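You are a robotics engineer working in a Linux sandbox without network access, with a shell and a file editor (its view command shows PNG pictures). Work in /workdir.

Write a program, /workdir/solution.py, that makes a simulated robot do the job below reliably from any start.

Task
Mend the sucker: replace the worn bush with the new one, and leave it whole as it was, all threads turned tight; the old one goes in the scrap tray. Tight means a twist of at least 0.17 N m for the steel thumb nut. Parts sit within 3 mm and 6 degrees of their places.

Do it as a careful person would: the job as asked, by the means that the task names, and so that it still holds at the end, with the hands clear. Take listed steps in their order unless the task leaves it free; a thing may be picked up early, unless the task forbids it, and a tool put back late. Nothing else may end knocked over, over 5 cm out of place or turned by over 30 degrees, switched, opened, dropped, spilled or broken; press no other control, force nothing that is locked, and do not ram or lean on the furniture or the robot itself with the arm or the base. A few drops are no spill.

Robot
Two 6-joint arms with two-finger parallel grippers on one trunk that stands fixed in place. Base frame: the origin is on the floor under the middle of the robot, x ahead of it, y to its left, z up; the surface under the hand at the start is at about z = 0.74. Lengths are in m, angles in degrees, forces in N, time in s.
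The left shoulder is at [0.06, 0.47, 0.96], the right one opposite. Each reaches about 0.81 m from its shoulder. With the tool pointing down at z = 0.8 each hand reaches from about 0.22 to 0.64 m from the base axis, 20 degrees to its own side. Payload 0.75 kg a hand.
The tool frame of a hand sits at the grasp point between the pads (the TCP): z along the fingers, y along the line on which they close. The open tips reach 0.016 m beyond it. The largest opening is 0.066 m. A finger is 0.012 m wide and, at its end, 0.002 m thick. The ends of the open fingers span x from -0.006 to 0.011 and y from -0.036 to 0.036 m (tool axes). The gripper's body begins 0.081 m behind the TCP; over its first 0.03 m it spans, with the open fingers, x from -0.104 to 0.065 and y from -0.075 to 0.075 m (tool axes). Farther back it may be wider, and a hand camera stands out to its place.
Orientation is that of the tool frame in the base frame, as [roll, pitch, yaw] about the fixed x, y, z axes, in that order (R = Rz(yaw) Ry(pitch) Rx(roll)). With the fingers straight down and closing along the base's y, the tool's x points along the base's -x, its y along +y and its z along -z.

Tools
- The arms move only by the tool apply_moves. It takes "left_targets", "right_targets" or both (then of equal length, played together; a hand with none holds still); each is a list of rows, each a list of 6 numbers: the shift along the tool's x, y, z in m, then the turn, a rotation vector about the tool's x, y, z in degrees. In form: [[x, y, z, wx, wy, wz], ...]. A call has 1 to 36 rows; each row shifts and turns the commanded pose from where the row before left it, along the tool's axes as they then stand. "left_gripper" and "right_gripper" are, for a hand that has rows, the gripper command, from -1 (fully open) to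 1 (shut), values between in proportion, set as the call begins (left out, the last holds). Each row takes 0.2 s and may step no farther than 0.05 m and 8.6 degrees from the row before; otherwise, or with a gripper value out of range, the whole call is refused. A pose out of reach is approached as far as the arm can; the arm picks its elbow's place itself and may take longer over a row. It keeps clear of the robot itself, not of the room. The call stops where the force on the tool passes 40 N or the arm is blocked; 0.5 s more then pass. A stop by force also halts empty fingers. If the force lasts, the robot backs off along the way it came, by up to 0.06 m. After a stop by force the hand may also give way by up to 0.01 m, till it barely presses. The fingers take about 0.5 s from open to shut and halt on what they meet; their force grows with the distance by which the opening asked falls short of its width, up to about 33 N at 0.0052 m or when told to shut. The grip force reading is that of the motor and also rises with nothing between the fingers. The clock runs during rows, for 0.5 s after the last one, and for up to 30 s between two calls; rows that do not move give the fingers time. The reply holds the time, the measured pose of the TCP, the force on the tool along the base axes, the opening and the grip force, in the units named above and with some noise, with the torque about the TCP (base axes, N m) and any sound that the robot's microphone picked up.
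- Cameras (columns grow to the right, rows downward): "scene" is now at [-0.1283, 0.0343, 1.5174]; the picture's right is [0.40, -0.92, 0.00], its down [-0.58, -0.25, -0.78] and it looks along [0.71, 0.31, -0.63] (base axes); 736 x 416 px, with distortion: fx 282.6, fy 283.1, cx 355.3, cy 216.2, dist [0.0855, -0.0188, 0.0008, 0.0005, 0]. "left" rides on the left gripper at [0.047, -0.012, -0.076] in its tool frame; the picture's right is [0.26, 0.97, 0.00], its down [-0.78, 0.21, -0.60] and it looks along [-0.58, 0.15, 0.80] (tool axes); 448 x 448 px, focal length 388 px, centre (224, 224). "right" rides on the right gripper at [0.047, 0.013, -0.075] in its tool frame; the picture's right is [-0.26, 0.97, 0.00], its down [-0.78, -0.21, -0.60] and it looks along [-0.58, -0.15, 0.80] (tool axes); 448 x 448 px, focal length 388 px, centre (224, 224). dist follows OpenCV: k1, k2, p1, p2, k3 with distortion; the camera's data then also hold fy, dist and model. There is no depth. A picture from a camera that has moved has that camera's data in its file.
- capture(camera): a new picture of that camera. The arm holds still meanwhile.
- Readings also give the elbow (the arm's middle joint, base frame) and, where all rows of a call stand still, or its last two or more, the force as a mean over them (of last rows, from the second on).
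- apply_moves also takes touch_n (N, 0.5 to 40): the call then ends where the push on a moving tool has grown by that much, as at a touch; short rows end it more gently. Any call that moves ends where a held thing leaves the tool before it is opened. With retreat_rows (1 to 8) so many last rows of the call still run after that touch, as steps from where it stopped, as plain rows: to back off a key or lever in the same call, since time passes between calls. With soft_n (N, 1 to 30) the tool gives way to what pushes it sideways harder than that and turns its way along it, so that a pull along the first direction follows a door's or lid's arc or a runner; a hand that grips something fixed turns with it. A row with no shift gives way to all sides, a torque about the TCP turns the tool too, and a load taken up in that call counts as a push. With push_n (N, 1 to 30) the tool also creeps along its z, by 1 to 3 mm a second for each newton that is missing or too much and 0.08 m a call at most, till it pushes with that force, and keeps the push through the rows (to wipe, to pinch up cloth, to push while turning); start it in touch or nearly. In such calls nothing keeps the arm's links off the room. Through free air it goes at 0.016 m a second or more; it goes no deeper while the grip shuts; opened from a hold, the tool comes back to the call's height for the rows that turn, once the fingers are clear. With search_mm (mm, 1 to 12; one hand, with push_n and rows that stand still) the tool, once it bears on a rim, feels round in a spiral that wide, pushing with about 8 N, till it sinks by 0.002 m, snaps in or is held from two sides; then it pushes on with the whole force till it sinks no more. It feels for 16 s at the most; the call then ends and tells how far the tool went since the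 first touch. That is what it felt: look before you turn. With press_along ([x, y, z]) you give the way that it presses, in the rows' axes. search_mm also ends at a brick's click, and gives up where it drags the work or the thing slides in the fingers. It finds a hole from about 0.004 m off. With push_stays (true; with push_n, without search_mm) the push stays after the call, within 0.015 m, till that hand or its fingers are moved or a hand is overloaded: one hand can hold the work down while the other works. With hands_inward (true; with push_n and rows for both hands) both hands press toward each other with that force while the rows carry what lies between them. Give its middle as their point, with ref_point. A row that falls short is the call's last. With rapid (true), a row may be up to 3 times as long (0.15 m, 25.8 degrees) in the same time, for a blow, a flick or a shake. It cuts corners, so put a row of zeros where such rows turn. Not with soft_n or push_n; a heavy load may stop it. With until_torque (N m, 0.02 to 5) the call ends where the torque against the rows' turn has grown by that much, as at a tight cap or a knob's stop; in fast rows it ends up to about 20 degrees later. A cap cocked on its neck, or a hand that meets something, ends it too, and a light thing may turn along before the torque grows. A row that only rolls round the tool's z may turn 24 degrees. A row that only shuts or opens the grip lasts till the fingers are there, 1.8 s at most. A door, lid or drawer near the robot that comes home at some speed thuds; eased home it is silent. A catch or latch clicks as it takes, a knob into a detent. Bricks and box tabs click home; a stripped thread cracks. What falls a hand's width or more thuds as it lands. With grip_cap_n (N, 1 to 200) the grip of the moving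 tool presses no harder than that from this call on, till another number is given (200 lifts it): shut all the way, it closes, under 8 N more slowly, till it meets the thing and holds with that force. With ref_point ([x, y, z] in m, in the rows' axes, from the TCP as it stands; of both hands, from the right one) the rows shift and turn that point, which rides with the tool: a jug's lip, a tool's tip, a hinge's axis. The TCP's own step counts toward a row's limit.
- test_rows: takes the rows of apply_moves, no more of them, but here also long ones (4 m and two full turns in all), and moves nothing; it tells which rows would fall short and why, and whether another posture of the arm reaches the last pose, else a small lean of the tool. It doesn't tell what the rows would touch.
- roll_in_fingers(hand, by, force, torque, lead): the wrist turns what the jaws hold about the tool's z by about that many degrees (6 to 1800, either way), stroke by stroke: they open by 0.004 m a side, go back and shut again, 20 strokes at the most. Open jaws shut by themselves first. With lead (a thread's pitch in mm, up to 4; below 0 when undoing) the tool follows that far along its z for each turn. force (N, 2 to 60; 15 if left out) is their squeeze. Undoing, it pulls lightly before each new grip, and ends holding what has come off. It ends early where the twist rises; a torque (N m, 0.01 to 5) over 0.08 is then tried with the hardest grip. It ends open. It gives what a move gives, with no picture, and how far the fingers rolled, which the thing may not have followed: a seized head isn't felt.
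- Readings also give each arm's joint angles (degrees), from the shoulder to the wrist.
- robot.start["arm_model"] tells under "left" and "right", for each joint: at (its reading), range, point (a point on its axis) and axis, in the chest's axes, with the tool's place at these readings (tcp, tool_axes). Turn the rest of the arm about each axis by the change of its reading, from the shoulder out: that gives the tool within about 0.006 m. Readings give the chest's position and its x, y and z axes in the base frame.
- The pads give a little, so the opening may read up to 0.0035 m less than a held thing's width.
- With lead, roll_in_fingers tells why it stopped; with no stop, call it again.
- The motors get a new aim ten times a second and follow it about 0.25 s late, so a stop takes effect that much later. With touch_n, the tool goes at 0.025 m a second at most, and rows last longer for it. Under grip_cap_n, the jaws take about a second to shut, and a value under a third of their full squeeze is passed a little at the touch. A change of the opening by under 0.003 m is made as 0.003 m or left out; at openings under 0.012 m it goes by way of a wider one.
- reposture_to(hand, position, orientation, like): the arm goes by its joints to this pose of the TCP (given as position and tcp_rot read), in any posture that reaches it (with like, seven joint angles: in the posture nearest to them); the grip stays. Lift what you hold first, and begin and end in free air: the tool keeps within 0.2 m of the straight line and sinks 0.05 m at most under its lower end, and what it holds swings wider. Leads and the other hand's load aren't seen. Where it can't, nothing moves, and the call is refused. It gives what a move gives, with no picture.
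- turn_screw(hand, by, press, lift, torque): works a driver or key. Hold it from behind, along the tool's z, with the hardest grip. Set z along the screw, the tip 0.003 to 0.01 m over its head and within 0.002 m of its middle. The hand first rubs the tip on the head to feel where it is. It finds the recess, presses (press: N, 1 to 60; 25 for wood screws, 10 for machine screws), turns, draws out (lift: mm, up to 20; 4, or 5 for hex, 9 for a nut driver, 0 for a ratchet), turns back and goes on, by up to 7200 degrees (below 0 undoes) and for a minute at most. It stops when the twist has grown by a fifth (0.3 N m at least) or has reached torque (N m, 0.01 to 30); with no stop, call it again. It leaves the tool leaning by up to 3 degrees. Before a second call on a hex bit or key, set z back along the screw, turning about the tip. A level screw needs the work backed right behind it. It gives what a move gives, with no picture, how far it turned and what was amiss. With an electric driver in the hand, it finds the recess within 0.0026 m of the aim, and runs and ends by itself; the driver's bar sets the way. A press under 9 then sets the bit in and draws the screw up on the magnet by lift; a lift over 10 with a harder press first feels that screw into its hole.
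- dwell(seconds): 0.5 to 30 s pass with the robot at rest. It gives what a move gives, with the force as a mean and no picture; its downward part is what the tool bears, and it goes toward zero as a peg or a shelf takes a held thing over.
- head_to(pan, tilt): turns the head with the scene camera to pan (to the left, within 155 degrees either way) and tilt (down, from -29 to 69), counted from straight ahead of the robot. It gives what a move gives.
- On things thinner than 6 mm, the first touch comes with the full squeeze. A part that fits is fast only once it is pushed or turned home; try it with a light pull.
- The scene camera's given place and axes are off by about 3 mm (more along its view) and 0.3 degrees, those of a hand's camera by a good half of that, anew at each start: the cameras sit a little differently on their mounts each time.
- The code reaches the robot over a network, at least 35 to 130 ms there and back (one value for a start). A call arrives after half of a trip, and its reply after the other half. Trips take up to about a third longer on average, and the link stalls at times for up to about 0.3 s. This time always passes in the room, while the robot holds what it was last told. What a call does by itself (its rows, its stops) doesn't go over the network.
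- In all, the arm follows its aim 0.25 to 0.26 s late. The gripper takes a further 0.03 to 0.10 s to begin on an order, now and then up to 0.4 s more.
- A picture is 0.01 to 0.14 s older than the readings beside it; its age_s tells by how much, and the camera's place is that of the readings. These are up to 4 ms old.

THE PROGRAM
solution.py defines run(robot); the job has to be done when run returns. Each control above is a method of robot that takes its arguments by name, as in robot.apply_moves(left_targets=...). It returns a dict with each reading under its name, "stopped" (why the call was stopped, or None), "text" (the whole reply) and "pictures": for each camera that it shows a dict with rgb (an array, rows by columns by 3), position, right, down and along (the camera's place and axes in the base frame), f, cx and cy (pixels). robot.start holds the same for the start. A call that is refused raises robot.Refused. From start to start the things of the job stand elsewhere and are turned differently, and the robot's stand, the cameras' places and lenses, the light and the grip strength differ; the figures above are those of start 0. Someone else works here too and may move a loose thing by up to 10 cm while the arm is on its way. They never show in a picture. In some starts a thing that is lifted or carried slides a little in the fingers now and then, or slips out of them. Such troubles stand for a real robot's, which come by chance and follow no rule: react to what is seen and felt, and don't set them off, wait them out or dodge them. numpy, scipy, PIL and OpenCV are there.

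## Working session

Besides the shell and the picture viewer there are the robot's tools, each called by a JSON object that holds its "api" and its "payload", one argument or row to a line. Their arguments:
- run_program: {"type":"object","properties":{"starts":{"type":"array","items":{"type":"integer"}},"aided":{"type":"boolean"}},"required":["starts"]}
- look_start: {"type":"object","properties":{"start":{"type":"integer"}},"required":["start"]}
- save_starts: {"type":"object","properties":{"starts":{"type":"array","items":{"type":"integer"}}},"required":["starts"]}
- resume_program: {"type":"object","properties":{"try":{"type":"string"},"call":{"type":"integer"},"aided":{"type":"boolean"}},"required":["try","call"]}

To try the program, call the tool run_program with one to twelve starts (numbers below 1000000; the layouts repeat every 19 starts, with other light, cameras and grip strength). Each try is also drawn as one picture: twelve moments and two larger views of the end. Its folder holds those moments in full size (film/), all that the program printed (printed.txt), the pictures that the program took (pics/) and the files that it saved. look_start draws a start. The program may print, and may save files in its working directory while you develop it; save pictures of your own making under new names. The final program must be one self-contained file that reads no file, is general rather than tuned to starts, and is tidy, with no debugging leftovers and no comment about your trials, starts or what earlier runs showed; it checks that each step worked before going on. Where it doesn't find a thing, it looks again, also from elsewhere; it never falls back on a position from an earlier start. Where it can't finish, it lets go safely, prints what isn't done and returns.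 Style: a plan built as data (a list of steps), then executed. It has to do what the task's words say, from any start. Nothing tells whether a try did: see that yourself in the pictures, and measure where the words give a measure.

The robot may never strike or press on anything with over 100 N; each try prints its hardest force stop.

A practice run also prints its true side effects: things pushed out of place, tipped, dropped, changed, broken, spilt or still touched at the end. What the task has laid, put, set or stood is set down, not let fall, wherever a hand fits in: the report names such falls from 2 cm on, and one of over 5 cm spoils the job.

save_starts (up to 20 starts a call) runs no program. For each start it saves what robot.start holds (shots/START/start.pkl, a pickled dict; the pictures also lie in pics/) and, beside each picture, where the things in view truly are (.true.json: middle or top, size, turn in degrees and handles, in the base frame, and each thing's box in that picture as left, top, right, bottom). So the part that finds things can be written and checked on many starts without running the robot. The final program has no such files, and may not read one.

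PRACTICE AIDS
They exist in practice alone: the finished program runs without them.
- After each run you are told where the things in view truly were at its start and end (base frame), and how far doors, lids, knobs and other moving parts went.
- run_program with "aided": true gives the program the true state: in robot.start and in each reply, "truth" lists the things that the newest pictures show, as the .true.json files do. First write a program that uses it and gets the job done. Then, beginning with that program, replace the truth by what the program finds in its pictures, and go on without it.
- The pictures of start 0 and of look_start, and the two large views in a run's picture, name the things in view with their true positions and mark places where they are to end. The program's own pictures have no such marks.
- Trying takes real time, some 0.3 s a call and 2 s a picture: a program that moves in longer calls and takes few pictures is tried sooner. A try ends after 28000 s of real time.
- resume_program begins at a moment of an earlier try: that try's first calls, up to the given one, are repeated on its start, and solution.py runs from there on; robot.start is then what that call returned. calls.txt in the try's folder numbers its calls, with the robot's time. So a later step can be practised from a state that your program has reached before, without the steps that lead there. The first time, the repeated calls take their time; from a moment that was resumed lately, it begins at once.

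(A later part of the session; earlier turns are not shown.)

View /workdir/v/a.png

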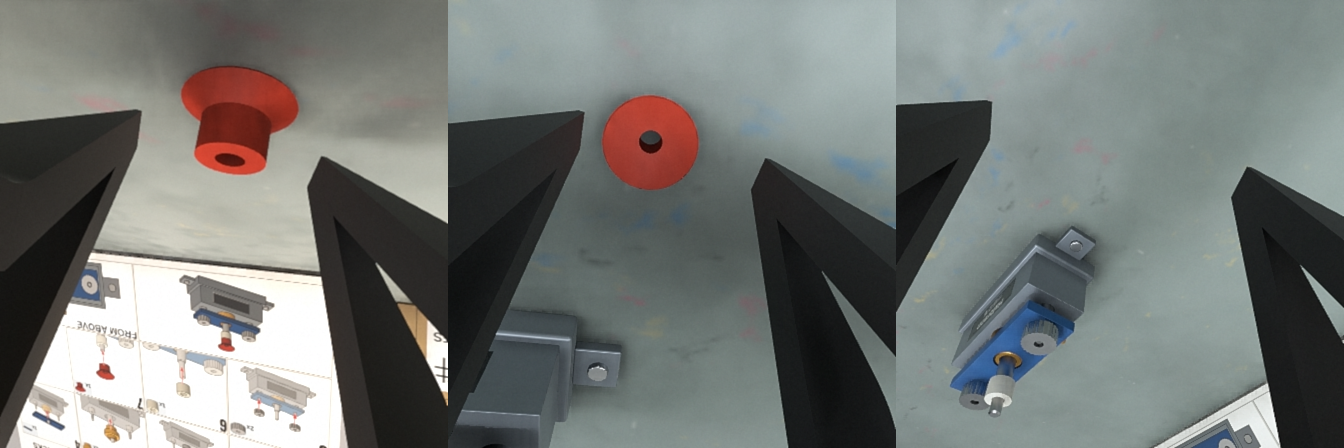

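```bash
cd /workdir && wc -l src/*.py && cat build.sh && cat src/p1_shapes.py src/p1b_parts.py
```

```text
    60 src/base0.py
   186 src/dev.py
    22 src/e1.py
    29 src/e10.py
    20 src/e11.py
    43 src/e2.py
    44 src/e3.py
    12 src/e4.py
    15 src/e5.py
    14 src/e6.py
    14 src/e7.py
    18 src/e8.py
    20 src/e9.py
   237 src/p1_shapes.py
   133 src/p1b_parts.py
   192 src/p2_vision.py
    65 src/p2b_scene.py
   355 src/p3_arm.py
   203 src/p4_eyes.py
   391 src/p5_hands.py
   270 src/p6_job.py
    27 src/p7_run.py
   136 src/vis0.py
    27 src/x1.py
    84 src/x_job0.py
  2617 total
#!/bin/bash
# usage: build.sh            final program
#        build.sh 'PY'       practice build with extra settings
cd /workdir
cat src/p1_shapes.py src/p1b_parts.py src/p2_vision.py src/p2b_scene.py src/p3_arm.py src/p4_eyes.py src/p5_hands.py src/p6_job.py src/p7_run.py > solution.py
if [ $# -gt 0 ]; then echo "$1" >> solution.py; cat src/dev.py >> solution.py; fi
python3 -c "import solution" && rm -rf trace.txt __pycache__
"""Mend the sucker: strip it, swap the worn bush for the new one, and build it up again.

Lengths are in mm. The arm's readings are corrected by fitting edge models of the sucker and its
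parts to the hand camera's pictures; contact is told by the hand falling behind its command.
"""
import copy
import itertools

import cv2
import numpy as np
from scipy.spatial.transform import Rotation

TABLE = 740.0
UP = np.array([0.0, 0.0, 1.0])
PADS, TIPS = np.array([2.0, 0.0, 12.0]), np.array([2.9, 0.0, 16.0])


class Trouble(Exception):
    """A step could not be done."""


class Slip(Trouble):
    """The part has left the fingers."""


# ---------------------------------------------------------------- poses

def pose(rot=np.eye(3), at=(0, 0, 0)):
    out = np.eye(4)
    out[:3, :3], out[:3, 3] = rot, at
    return out


def shift(x=0.0, y=0.0, z=0.0):
    return pose(at=(x, y, z))


def expm(vector):
    return cv2.Rodrigues(np.asarray(vector, float))[0]


def logm(rot):
    return Rotation.from_matrix(rot).as_rotvec()


def yawed(degrees, at=(0, 0, 0)):
    return pose(expm(UP * np.radians(degrees)), at)


def yaw_of(frame):
    return np.degrees(np.arctan2(frame[1, 0], frame[0, 0]))


def wrap(degrees, period=360):
    return (degrees + period / 2) % period - period / 2


def inv(frame):
    return pose(frame[:3, :3].T, -frame[:3, :3].T @ frame[:3, 3])


def apply(frame, points):
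    return points @ frame[:3, :3].T + frame[:3, 3]


def twist(step, about):
    """The motion by step (shift, rotation vector) about a point."""
    rot = expm(step[3:])
    return pose(rot, about - rot @ about + step[:3])


def nudged(frame, step):
    """The frame moved by step (shift, rotation vector in world axes) about its own origin."""
    return pose(expm(step[3:]) @ frame[:3, :3], frame[:3, 3] + step[:3])


def gap(to, start):
    """The step that takes start to `to`, as nudged uses it."""
    return np.r_[to[:3, 3] - start[:3, 3], logm(to[:3, :3] @ start[:3, :3].T)]


def leaning(lean):
    """Tool axes with the fingers down and leaning by so many degrees toward +x, camera behind."""
    return expm([0, -np.radians(lean), 0]) @ np.diag([-1.0, 1.0, -1.0])


def cross_matrix(v):
    return np.cross(np.eye(3), v)


# ---------------------------------------------------------------- shapes
# A shape tells which points are inside it, and lists its edges as rows (point, direction).

def circle(x, z, radius, step=1.5):
    a = np.linspace(0, 2 * np.pi, max(14, int(2 * np.pi * radius / step)), endpoint=False)
    return np.c_[x + radius * np.cos(a), radius * np.sin(a), 0 * a + z, -np.sin(a), np.cos(a), 0 * a]


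def line(a, b, step=2.5):
    a, b = np.array(a, float), np.array(b, float)
    length = np.linalg.norm(b - a)
    n = max(2, int(length / step))
    return np.c_[a + np.outer((np.arange(n) + 0.5) / n, b - a), np.tile((b - a) / length, (n, 1))]


def moved_edges(frame, edges):
    return np.c_[apply(frame, edges[:, :3]), edges[:, 3:] @ frame[:3, :3].T]


class Round:
    """A turned shape: (radius, height) from the foot up, with a bore, standing at x."""

    def __init__(self, profile, bore=0.0, x=0.0, mouth=None):
        self.r, self.z = np.array(profile, float).T
        self.bore, self.x = bore, x
        self.mouth = self.z[-1] if mouth is None else mouth

    def inside(self, points, margin=0.25):
        r, z = np.hypot(points[..., 0] - self.x, points[..., 1]), points[..., 2]
        outer = np.minimum(np.interp(z - margin, self.z, self.r), np.interp(z + margin, self.z, self.r))
        inner = self.bore + margin if self.bore else -1
        if self.mouth < self.z[-1]:
            inner = np.interp(z + margin, [self.mouth, self.z[-1]], [inner, self.r[-1] - 1])
        return (z > self.z[0] + margin) & (z < self.z[-1] - margin) & (r < outer - margin) & (r > inner)

    def edges(self, eye):
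        out = [circle(self.x, z, r) for r, z in zip(self.r, self.z)]
        if self.bore:
            out += [circle(self.x, z, self.bore, 1.0) for z in (self.z[0], self.mouth)]
        away, bearing = np.hypot(eye[0] - self.x, eye[1]), np.arctan2(eye[1], eye[0] - self.x)
        for r0, r1, z0, z1 in zip(self.r, self.r[1:], self.z, self.z[1:]):
            if z1 - z0 < 1.5:
                continue
            k = (r0 + (r1 - r0) * (eye[2] - z0) / (z1 - z0)) / away
            if abs(k) < 0.98:
                for a in (bearing + np.arccos(k), bearing - np.arccos(k)):
                    c, s = np.cos(a), np.sin(a)
                    out.append(line([self.x + r0 * c, r0 * s, z0], [self.x + r1 * c, r1 * s, z1], 1.2))
        return out


class Block:
    """A box about the z axis, with upright holes (x, radius)."""

    def __init__(self, half_x, half_y, foot, top, holes=()):
        self.low, self.high = np.array([-half_x, -half_y, foot]), np.array([half_x, half_y, top])
        self.holes = holes

    def inside(self, points, margin=0.25):
        out = ((points > self.low + margin) & (points < self.high - margin)).all(-1)
        for x, radius in self.holes:
            out &= np.hypot(points[..., 0] - x, points[..., 1]) > radius + margin
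        return out

    def edges(self, eye):
        (x0, y0, foot), (x1, y1, top) = self.low, self.high
        corners = [(x0, y0), (x1, y0), (x1, y1), (x0, y1)]
        out = [circle(x, top, radius, 1.0) for x, radius in self.holes]
        for p, q in zip(corners, corners[1:] + corners[:1]):
            out += [line([*p, foot], [*q, foot]), line([*p, top], [*q, top]), line([*p, foot], [*p, top])]
        return out


class Laid:
    """A shape in another pose."""

    def __init__(self, shape, frame):
        self.shape, self.frame = shape, frame

    def inside(self, points):
        return self.shape.inside(apply(inv(self.frame), points))

    def edges(self, eye):
        return [moved_edges(self.frame, np.vstack(self.shape.edges(apply(inv(self.frame), eye))))]


class Outline:
    """Bare edges, given by their ends; they hide nothing."""

    def __init__(self, lines, step=2.0):
        self.lines = [line(a, b, step) for a, b in lines]

    def inside(self, points):
        return np.zeros(points.shape[:-1], bool)

    def edges(self, eye):
        return self.lines


def loop(corners):
    return Outline(zip(corners, corners[1:] + corners[:1]))


def finger_corners(width, side, back=-55.0):
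    """Corners of one finger in the tool frame: four at its tip, four farther back."""
    tip = np.array([[7.6, 0, 16], [7.6, 3.6, 16], [-1.8, 0, 16], [-1.8, 3.6, 16]])
    root = np.array([[15.1, 3.5, -20], [15.1, 18.5, -20], [-14.7, 3.5, -20], [-14.7, 18.5, -20]])
    corners = np.vstack([tip, tip + (root - tip) * (16 - back) / 36])
    return (corners + [0, width / 2, 0]) * [1, side, 1]


def finger_outline(width):
    both = [finger_corners(width, side, -20.0) for side in (-1, 1)]
    return Outline([(c[i], c[j]) for c in both for i, j in ((1, 5), (2, 6), (0, 2))], 1.0)



# ---------------------------------------------------------------- colours

def ratios(rgb):
    """Red over green and green over blue, as logarithms."""
    logs = np.log(np.asarray(rgb, np.float32) + 8)
    return logs[..., 0] - logs[..., 1], logs[..., 1] - logs[..., 2]


def red(rgb):
    warm, yellow = ratios(rgb)
    return (warm > 0.45) & (yellow < 0.6 * warm)


def blue(rgb):
    warm, yellow = ratios(rgb)
    return (warm + yellow < -0.45) & (yellow < -0.15)


def brass(rgb):
    warm, yellow = ratios(rgb)
    return (yellow > 0.4) & (warm > 0.05) & (warm < 0.8 * yellow)


def brown(rgb):
    warm, yellow = ratios(rgb)
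    return (warm + yellow > 0.3) & (np.asarray(rgb)[..., 0] < 150) & ~red(rgb)


def plain(rgb):
    return ~(red(rgb) | blue(rgb) | brass(rgb))


# ---------------------------------------------------------------- the sucker and its parts
# The sucker's frame: on the bench under the piston, x along the cover plate, the label facing -y.
# A part's frame: at the middle of its foot.

STUD_X, STUD_TOP, PISTON_TOP, THREAD_LENGTH, THREAD_PITCH = 45.0, 78.6, 109.0, 6.0, 1.0
BODY = [Block(59.8, 24, 16.7, 50, [(0, 12.5)]), Block(64.2, 27.2, 0, 16.7), Block(86.5, 11.5, 0, 6.2),
        loop([(-35, -24.1, 23), (35, -24.1, 23), (35, -24.1, 43), (-35, -24.1, 43)])]
BODY += [Round([(6.9, 50), (6.9, 60.4), (2.8, 60.5), (2.8, STUD_TOP - 0.9), (1.9, STUD_TOP)], x=x)
         for x in (-STUD_X, STUD_X)]
PISTON = Round([(6, 14), (6, 68.6), (5, 69.6), (4, 69.7), (4, 92), (3, 93)])
CUP = Round([(9.3, 0), (9.3, 10), (16, 15), (16, 16.6)], 4.0, mouth=12.2)
RING = Round([(9.05, 0), (9.05, 13.2)], 4.3)
NUT = Round([(9.7, 0), (11.8, 1), (11.8, 12.1)], 3.1)
PLATE = Block(58, 19, 0, 7.6, [(0, 10.5), (-STUD_X, 3.5), (STUD_X, 3.5)])
BUSH = Round([(12, 0), (12, 12), (17, 12.1), (17, 22.1), (9.9, 22.2), (9.9, 30)], 6.5)

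# The tilts of its axis at which a shape can lie on the bench.
TILTS = {CUP: (66, -66, -180), RING: (-90,), NUT: (90, -90, -180), BUSH: (67, -67, 90, -90, 132, -132, -180)}

# What the hand has to keep clear of: (x, y, half length, half width, rounding, top).
BODY_BULK = [(0, 0, 64, 27, 0, 17), (0, 0, 87, 12, 0, 11), (0, 0, 60, 24, 0, 50), (0, 0, 2, 36, 4, 42)]
BODY_BULK += [(x, 0, 0, 0, radius, top) for x in (-STUD_X, STUD_X) for radius, top in ((7, 61), (3, 79))]
BULKS = {PISTON: [(0, 0, 0, 0, 6, 70), (0, 0, 0, 0, 4, 93)], PLATE: [(0, 0, 58, 19, 0, 8)]}
TRAY_BULK = [(0, 0, 0, 0, 75, 26)]
DECOY_BULK = [(0, 0, 0, 0, 10, 90)]
TRAY_FLOOR = TABLE + 4

# The fingers open so much wider than a part. A crowded bush is taken by its neck, a crowded plate near an end.
GAPE, NECK_LEVEL, NECK_OPENING, PLATE_END = 15.0, 27.0, 31.0, 42.0


class Part:
    """A part and how it is handled.

    level is the height at which the pads take it, seat its place on the sucker and pin the height
    of what it slides over there. swing is how far the hand may be turned from the sucker's x axis.
    A firm part is known to sit still on the sucker, and serves as a landmark. A lost one has been
    dropped, and of a doubtful one it has yet to be seen from near by which way up it is.
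    """

    def __init__(self, name, form, colour, width, level, seat, pin, swing, force, wiggle):
        self.name, self.form, self.colour, self.width, self.level = name, form, colour, width, level
        self.seat, self.pin, self.swing, self.force, self.wiggle = seat, pin, swing, force, wiggle
        self.tilts = (0, *TILTS.get(form, ()))
        self.place = self.last_known = None
        self.mounted = self.firm = self.lost = self.doubtful = False
        self.lay(0)

    def lay(self, tilt, crowded=0):
        """Take the part as lying with its axis tilted so far toward +x; its frame stays level.

        A crowded part is gripped in any way that will get it out; the sign tells the plate's end.
        """
        form = self.form
        outline = np.vstack(form.edges(np.array([50.0, 0, 1000])))[:, :3]
        self.tilt, self.rest, self.crowded = tilt, np.eye(4), crowded
        self.grip, self.opening, self.waist = UP * self.level, self.width + GAPE, self.width
        if tilt:
            turn = pose(expm([0, np.radians(tilt), 0])) @ shift(z=-self.level)
            self.rest = shift(z=-apply(turn, outline)[:, 2].min()) @ turn
            self.grip = UP * max(8, self.level if tilt == -180 else apply(self.rest, self.grip)[2])
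        elif crowded and form is BUSH:
            self.grip, self.opening = UP * NECK_LEVEL, NECK_OPENING
        if form is PLATE:
            self.grip[0] = PLATE_END * crowded
        elif crowded or form is CUP:
            self.waist = min(2 * form.r.min(), form.z[-1])
        outline = apply(self.rest, outline)
        self.shapes = [Laid(form, self.rest)]
        self.round = form is not PLATE and (tilt % 180 == 0 or bool(crowded))
        self.height, self.radius = outline[:, 2].max(), np.hypot(*outline[:, :2].T).max()
        self.middle = UP * self.height / 2
        self.bulk = BULKS.get(form, [(0, 0, 0, 0, self.radius, self.height)])

    def standing(self):
        """A copy of the part as it is when upright."""
        other = copy.copy(self)
        other.lay(0)
        return other

    def hold(self, lean):
        """The part's pose in the tool frame when it is taken with the fingers leaning so."""
        rot = leaning(lean)
        return inv(pose(rot, self.grip - rot @ PADS))

    def face(self):
        """Points just under the part's upper side."""
        form = self.form
        if form is PLATE:
            return np.array([(x, y, self.height) for x in range(-50, 51, 10) for y in (-14, 14)], float)
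        rings = [circle(0, z, (np.interp(z, form.z, form.r) + form.bore) / 2)[:, :3]
                 for z in np.linspace(form.z[0] + 2, form.z[-1] - 2, 3)]
        points = apply(self.rest, np.vstack(rings))
        return points[points[:, 2] >= np.percentile(points[:, 2], 75)]


def make_parts():
    parts = [Part("piston", PISTON, plain, 8, 88, shift(z=16), 50, 90, 12, 8),
             Part("cup", CUP, red, 32, 12, shift(z=99), PISTON_TOP, 90, 32, 0),
             Part("ring", RING, plain, 18, 8, shift(z=85.6), PISTON_TOP, 90, 10, 8),
             Part("first nut", NUT, plain, 23.6, 7.5, shift(-STUD_X, 0, 68.1), STUD_TOP, 35, 6, 0),
             Part("second nut", NUT, plain, 23.6, 7.5, shift(STUD_X, 0, 68.1), STUD_TOP, 35, 6, 0),
             Part("plate", PLATE, blue, 38, 5.5, shift(z=60.5), STUD_TOP, 0, 12, 1.5),
             Part("worn bush", BUSH, brown, 34, 19.5, shift(z=38), PISTON_TOP, 50, 30, 8),
             Part("new bush", BUSH, brass, 34, 19.5, shift(z=38), PISTON_TOP, 50, 26, 8)]
    return {part.name: part for part in parts}


def hand_points(opening, camera):
    """Points on the fingers and on the underside of the gripper and its camera, in the tool frame."""
    corners = [finger_corners(opening, side, -48.0) for side in (-1, 1)]
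    ends = np.vstack([np.stack([c[:4], c[4:]], 1) for c in corners])
    ends = np.vstack([ends, (ends[[0, 1, 4, 5]] + ends[[2, 3, 6, 7]]) / 2])
    limit = np.array([25, opening / 2 + 22, 50])
    points = [np.clip(np.linspace(tip, root, 15), -limit, limit) for tip, root in ends]
    for x, y, half_x, half_y, z in ((0, 0, 18, 75, -72), (*1.08 * camera[:2], 12, 12, -72), (-61, 0, 42, 21, -90)):
        points.append([(x + dx, y + dy, z) for dx in range(-half_x, half_x + 1, 6) for dy in range(-half_y, half_y + 1, 6)])
    return np.vstack(points)


def distance_to(points, obstacles):
    """How far each point is outside the nearest of the obstacles, given as (bulk, place)."""
    out = np.full(len(points), np.inf)
    for bulk, place in obstacles:
        local = apply(inv(place), points)
        for x, y, half_x, half_y, rounding, top in bulk:
            beyond = np.abs(local[:, :2] - [x, y]) - [half_x, half_y]
            aside = np.hypot(*np.maximum(beyond, 0).T) + np.minimum(beyond.max(1), 0) - rounding
            beyond = np.c_[aside, local[:, 2] - top]
            out = np.minimum(out, np.hypot(*np.maximum(beyond, 0).T) + np.minimum(beyond.max(1), 0))
    return out
```

```bash
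cd /workdir && cat src/p2_vision.py src/p2b_scene.py
```

```text
# ---------------------------------------------------------------- fitting shapes to a picture

RAY_STEPS = np.cumsum(np.linspace(0.5, 3.5, 64))
DIRECTIONS = np.arange(12) * np.pi / 12
MARGIN = 80


def camera_pose(picture):
    axes = np.array([picture["right"], picture["down"], picture["along"]]).T
    return pose(Rotation.from_matrix(axes).as_matrix(), 1000 * np.array(picture["position"]))


class Fit:
    """Where a thing lies in the camera's frame, and how sure that is.

    score is the share of its edges that were found, least the same for the worst direction of edges.
    """

    def __init__(self, frame, score=0.0, least=0.0, count=0, information=np.zeros((6, 6))):
        self.frame, self.score, self.least, self.count, self.information = frame, score, least, count, information
        self.merit = score * np.sqrt(count)


class View:
    """One picture of a hand camera."""

    def __init__(self, picture):
        self.rgb = picture["rgb"]
        self.f, self.centre = picture["f"], np.array([picture["cx"], picture["cy"]]) - 0.5
        self.smooth = cv2.GaussianBlur(self.rgb.astype(np.float32), (0, 0), 0.7)
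        slopes = np.linalg.norm(cv2.Sobel(self.smooth, cv2.CV_32F, 1, 0), axis=2) / 8 / np.sqrt(3)
        self.faint = max(2.5, 8 * np.percentile(slopes, 30))
        self.hidden = np.zeros(self.rgb.shape[:2], np.uint8)
        self.camera = camera_pose(picture)
        self.maps, self.anchored = None, False

    def project(self, points):
        return points[..., :2] / points[..., 2:] * self.f + self.centre

    def ground_at(self, pixel, height):
        """The point at a height that shows at a pixel."""
        ray = self.camera[:3, :3] @ np.r_[(pixel - self.centre) / self.f, 1]
        return self.camera[:3, 3] + ray * (height - self.camera[2, 3]) / min(ray[2], -1e-3)

    def ground_points(self, height, step):
        """Points at a height, so many pixels apart, that are near enough to show a part."""
        rows, columns = (range(step // 2, size, step) for size in self.hidden.shape)
        points = [self.ground_at(np.array([x, y]), height) for y in rows for x in columns]
        return [point for point in points if np.linalg.norm(point - self.camera[:3, 3]) < 450]

    def lacks(self, points, colour, solids):
        """Whether many of the visible points (camera frame) have not got a colour."""
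        x, y = np.round(self.project(points[self.unblocked(points, solids)])).astype(int).T
        return colour(self.smooth[y, x]).sum() < 0.55 * len(x)

    def hide_fingers(self, tool, width):
        for side in (-1, 1):
            corners = self.project(apply(tool, finger_corners(width, side))).astype(np.int32)
            cv2.fillConvexPoly(self.hidden, cv2.convexHull(corners), 1)
        self.hidden = cv2.dilate(self.hidden, np.ones((7, 7), np.uint8))

    def unblocked(self, points, solids):
        """Which points (camera frame) are in the picture, with no finger or solid before them."""
        pixels = self.project(points)
        ok = (points[:, 2] > 20) & (pixels > 4).all(1) & (pixels < np.array(self.hidden.shape[::-1]) - 5).all(1)
        ok[ok] = self.hidden[pixels[ok, 1].astype(int), pixels[ok, 0].astype(int)] == 0
        seen = points[ok]
        rays = seen[:, None] * np.maximum(1 - RAY_STEPS / np.linalg.norm(seen, axis=1)[:, None], 0.05)[..., None]
        free = np.ones(len(seen), bool)
        for shapes, frame in solids:
            local = apply(inv(frame), rays)
            for shape in shapes:
                free &= ~shape.inside(local).any(1)
        ok[ok] = free
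        return ok

    def edges(self, group, frame, others=()):
        """The visible edges of a group of (shapes, place in the group) that lies at frame."""
        rows = []
        for shapes, place in group:
            eye = inv(frame @ place)[:3, 3]
            rows.append(moved_edges(place, np.vstack([edge for shape in shapes for edge in shape.edges(eye)])))
        rows = np.vstack(rows)
        solids = [(shapes, frame @ place) for shapes, place in group] + list(others)
        return rows[self.unblocked(apply(frame, rows[:, :3]), solids)]

    def across(self, edges, frame):
        """Edge points in the camera's frame, their pixels, and the unit normals in the picture."""
        points = apply(frame, edges[:, :3])
        pixels = self.project(points)
        along = self.project(points + 0.1 * edges[:, 3:] @ frame[:3, :3].T) - pixels
        along /= np.linalg.norm(along, axis=1)[:, None] + 1e-12
        return points, pixels, np.c_[-along[:, 1], along[:, 0]]

    def steps_across(self, pixels, normals, reach):
        """Offsets along the normals at which the colour steps, and the weight (0 to 1) of each."""
        s = np.arange(-reach - 1.5, reach + 1.6, 0.5)
        profile = 0
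        for k in (-1.2, 0, 1.2):
            at = (pixels + k * normals[:, ::-1] * [1, -1])[:, None] + s[:, None] * normals[:, None]
            at = at.astype(np.float32)
            profile = profile + cv2.remap(self.smooth, at[..., 0], at[..., 1], cv2.INTER_CUBIC,
                                          borderMode=cv2.BORDER_REPLICATE) / 3
        slope = np.linalg.norm(profile[:, 2:] - profile[:, :-2], axis=2) / np.sqrt(3)
        a, b, c = slope[:, :-2], slope[:, 1:-1], slope[:, 2:]
        peak = (b > a) & (b >= c) & (b > self.faint / 2)
        offsets = s[2:-2] + peak * 0.25 * (a - c) / np.minimum(a - 2 * b + c, -1e-6)
        return offsets, peak * b ** 2 / (b ** 2 + self.faint ** 2)

    def refine(self, edges, frame, prior, stiffness, about, scales):
        """Pull the edges onto the picture's, at ever finer scales, against a spring to the prior."""
        for scale in scales:
            points, pixels, normals = self.across(edges, frame)
            offsets, strength = self.steps_across(pixels, normals, max(2, int(2 * scale + 0.5)))
            by_point = np.c_[normals * self.f, -(normals * (pixels - self.centre)).sum(1)] / points[:, 2:]
            by_point = by_point @ frame[:3, :3]
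            jacobian = np.c_[by_point, np.cross(edges[:, :3] - about, by_point)]
            moved = inv(prior) @ frame
            stretch = np.r_[apply(moved, about) - about, logm(moved[:3, :3])]
            step = np.zeros(6)
            for _ in range(4):
                weights = strength * np.exp(-0.5 * ((offsets - (jacobian @ step)[:, None]) / scale) ** 2)
                total = weights.sum(1) + 1e-9
                trust = total / (total + 0.25) / (4 * max(scale, 1.0) ** 2)
                information = jacobian.T @ (jacobian * trust[:, None])
                pull = jacobian.T @ (trust * (weights * offsets).sum(1) / total)
                step = np.linalg.solve(information + stiffness, pull - stiffness @ stretch)
            frame = frame @ twist(step, about)
        found = weights.max(1)
        facing = (normals @ [np.cos(DIRECTIONS), np.sin(DIRECTIONS)]) ** 8 + 1e-6
        return Fit(frame, found.mean(), (found @ facing / facing.sum(0)).min(), len(edges), information)

    def edge_maps(self):
        """Blurred maps of edge strength for twelve directions, with a blank margin."""
        if self.maps is None:
            gx, gy = (cv2.Sobel(self.smooth, cv2.CV_32F, *d) / 8 for d in ((1, 0), (0, 1)))
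            power = (gx ** 2 + gy ** 2).mean(2)
            self.maps = []
            for a in DIRECTIONS:
                share = ((gx * np.cos(a) + gy * np.sin(a)) ** 2).mean(2) / (power + 1e-3)
                strength = (share ** 4 * power / (power + self.faint ** 2) * (self.hidden == 0)).astype(np.float32)
                strength = cv2.GaussianBlur(strength, (0, 0), 2) - cv2.GaussianBlur(strength, (0, 0), 12)
                self.maps.append(np.pad(strength, MARGIN))
        return self.maps

    def best_shift(self, edges, frame, reach):
        """The merit and the size of the shift in the picture that lays the edges best."""
        _, pixels, normals = self.across(edges, frame)
        maps = [edge_map[MARGIN - reach:, MARGIN - reach:] for edge_map in self.edge_maps()]
        bins = np.round(np.arctan2(normals[:, 1], normals[:, 0]) / (np.pi / 12)).astype(int) % 12
        merit = np.zeros((reach + 1, reach + 1))
        for (x, y), k in zip(np.round(pixels).astype(int), bins):
            if 0 <= x < self.hidden.shape[1] and 0 <= y < self.hidden.shape[0]:
                merit += maps[k][y:y + 2 * reach + 1:2, x:x + 2 * reach + 1:2]
        row, column = np.unravel_index(merit.argmax(), merit.shape)
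        return merit.max(), 2 * np.array([column, row]) - reach

    def guesses(self, edges, frame, about, reach, swing):
        """Likely poses round frame: nearer, farther, rolled, and shifted by up to reach pixels."""
        middle = apply(frame, about)
        sight = middle / np.linalg.norm(middle)
        found = []
        for roll in (-4, 0, 4) if swing else (0,):
            for far in (-0.1, -0.05, 0, 0.05, 0.1) if swing else (0,):
                trial = twist(np.r_[middle * far, np.radians(roll) * sight], middle) @ frame
                merit, by = self.best_shift(edges[::1 + len(edges) // 400], trial, reach)
                ray = np.r_[(self.project(middle) + by - self.centre) / self.f, 1]
                found.append((merit, pose(expm(np.cross(sight, ray / np.linalg.norm(ray)))) @ trial))
        return [trial for _, trial in sorted(found, key=lambda pair: -pair[0])[:4]]

    def fit(self, group, prior, spread, about, others=(), reach=0, swing=False):
        """Find a group near its prior pose; spread is that pose's covariance about a point of it."""
        stiffness, about = np.linalg.inv(spread), np.array(about, float)
        edges = self.edges(group, prior, others)
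        best = Fit(prior)
        if len(edges) < 20:
            return best
        for frame in [prior] + (self.guesses(edges, prior, about, reach, swing) if reach else []):
            found = Fit(frame)
            for scales in ((5, 4, 3, 2) if swing else (3, 2), (2, 1.5, 1, 1, 0.7, 0.7)):
                edges = self.edges(group, found.frame, others)
                found = self.refine(edges, found.frame, prior, stiffness, about, scales) \
                    if len(edges) >= 20 else Fit(frame)
            if found.merit > 1.02 * best.merit:
                best = found
        return best


def spread_of(shifts, turns):
    return np.diag(np.r_[shifts, np.radians(turns)] ** 2)



# ---------------------------------------------------------------- the scene camera

class Scene:
    """One picture of the scene camera, resampled as maps of level planes."""

    CELL = 3.0
    GRID = np.stack(np.meshgrid(np.arange(120, 900, CELL), np.arange(-450, 700, CELL), indexing="ij"), -1)

    def __init__(self, picture):
        self.rgb, self.camera = picture["rgb"], camera_pose(picture)
        self.lens = np.array([[picture["f"], 0, picture["cx"] - 0.5],
                              [0, picture.get("fy", picture["f"]), picture["cy"] - 0.5], [0, 0, 1]])
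        self.distortion = np.array(picture.get("dist", np.zeros(5)), float)

    def colours(self, points):
        """The colours seen at a two-dimensional array of points."""
        seen = apply(inv(self.camera), points.reshape(-1, 3))
        pixels = cv2.projectPoints(seen, np.zeros(3), np.zeros(3), self.lens, self.distortion)[0]
        pixels = pixels.reshape(*points.shape[:2], 2).astype(np.float32)
        return cv2.remap(self.rgb, pixels[..., 0], pixels[..., 1], cv2.INTER_LINEAR)

    def plane(self, height):
        return self.colours(np.dstack([self.GRID, np.full(self.GRID.shape[:2], TABLE + height)]))

    def patches(self, colour, height, least, most):
        """The points of each patch of a colour whose area on a plane lies between two bounds."""
        count, labels, stats, _ = cv2.connectedComponentsWithStats(colour(self.plane(height)).astype(np.uint8))
        return [self.GRID[labels == k] for k in range(1, count) if least < stats[k, 4] * self.CELL ** 2 < most]

    def suckers(self):
        """Likely poses of the sucker, the best first: a red cup over a blue plate."""
        plate = np.array([(x, y, z) for x in range(-56, 57, 8) for y, z in ((-19, 63), (-15, 68), (15, 68))], float)
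        beside = np.array([(x, y, 66) for x in range(-56, 57, 16) for y in (-32, 30)] +
                          [(x, y, 66) for x in (-68, 68) for y in range(-16, 17, 8)], float)
        found = []
        for cup in self.patches(red, 112, 300, 2500):
            places = [yawed(yaw, [*cup.mean(0) + (x, y), TABLE])
                      for yaw in range(-180, 0, 2) for x in (-6, -3, 0, 3, 6) for y in (-6, -3, 0, 3, 6)]
            inner, outer = (np.clip(-sum(ratios(self.colours(np.array([apply(p, points) for p in places])))), 0, 1)
                            for points in (plate, beside))
            merit = inner.mean(1) - outer.mean(1)
            found.append((merit.max(), places[merit.argmax()]))
        return [place for merit, place in sorted(found, key=lambda pair: -pair[0]) if merit > 0.1]

    def trays(self):
        """Places of red patches of the scrap tray's size, the largest first."""
        patches = sorted(self.patches(red, 14, 6000, 25000), key=len, reverse=True)
        middles = [cv2.minAreaRect(patch.astype(np.float32))[0] for patch in patches]
        return [shift(x, y, TABLE) for x, y in middles]

    def bushes(self):
        return [shift(*patch.mean(0), TABLE) for patch in self.patches(brass, 20, 250, 2200)]

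    def room(self):
        """For each cell of the grid, how far the bare bench reaches round it."""
        logs = np.log(cv2.medianBlur(self.plane(0), 5).astype(np.float32) + 8)
        smooth = np.linalg.norm([cv2.Sobel(logs, cv2.CV_32F, *d) / 8 for d in ((1, 0), (0, 1))], axis=(0, 3)) < 0.045
        count, labels = cv2.connectedComponents(smooth.astype(np.uint8), connectivity=4)
        ahead = (np.abs(self.GRID - [400, 150]) < [130, 250]).all(2) & smooth
        bench = labels == np.bincount(labels[ahead], minlength=1).argmax()
        count, labels, stats, _ = cv2.connectedComponentsWithStats((~bench).astype(np.uint8))
        bench |= stats[labels, 4] < 30
        return cv2.distanceTransform(np.pad(bench, 1).astype(np.uint8), cv2.DIST_L2, 5)[1:-1, 1:-1] * self.CELL
```

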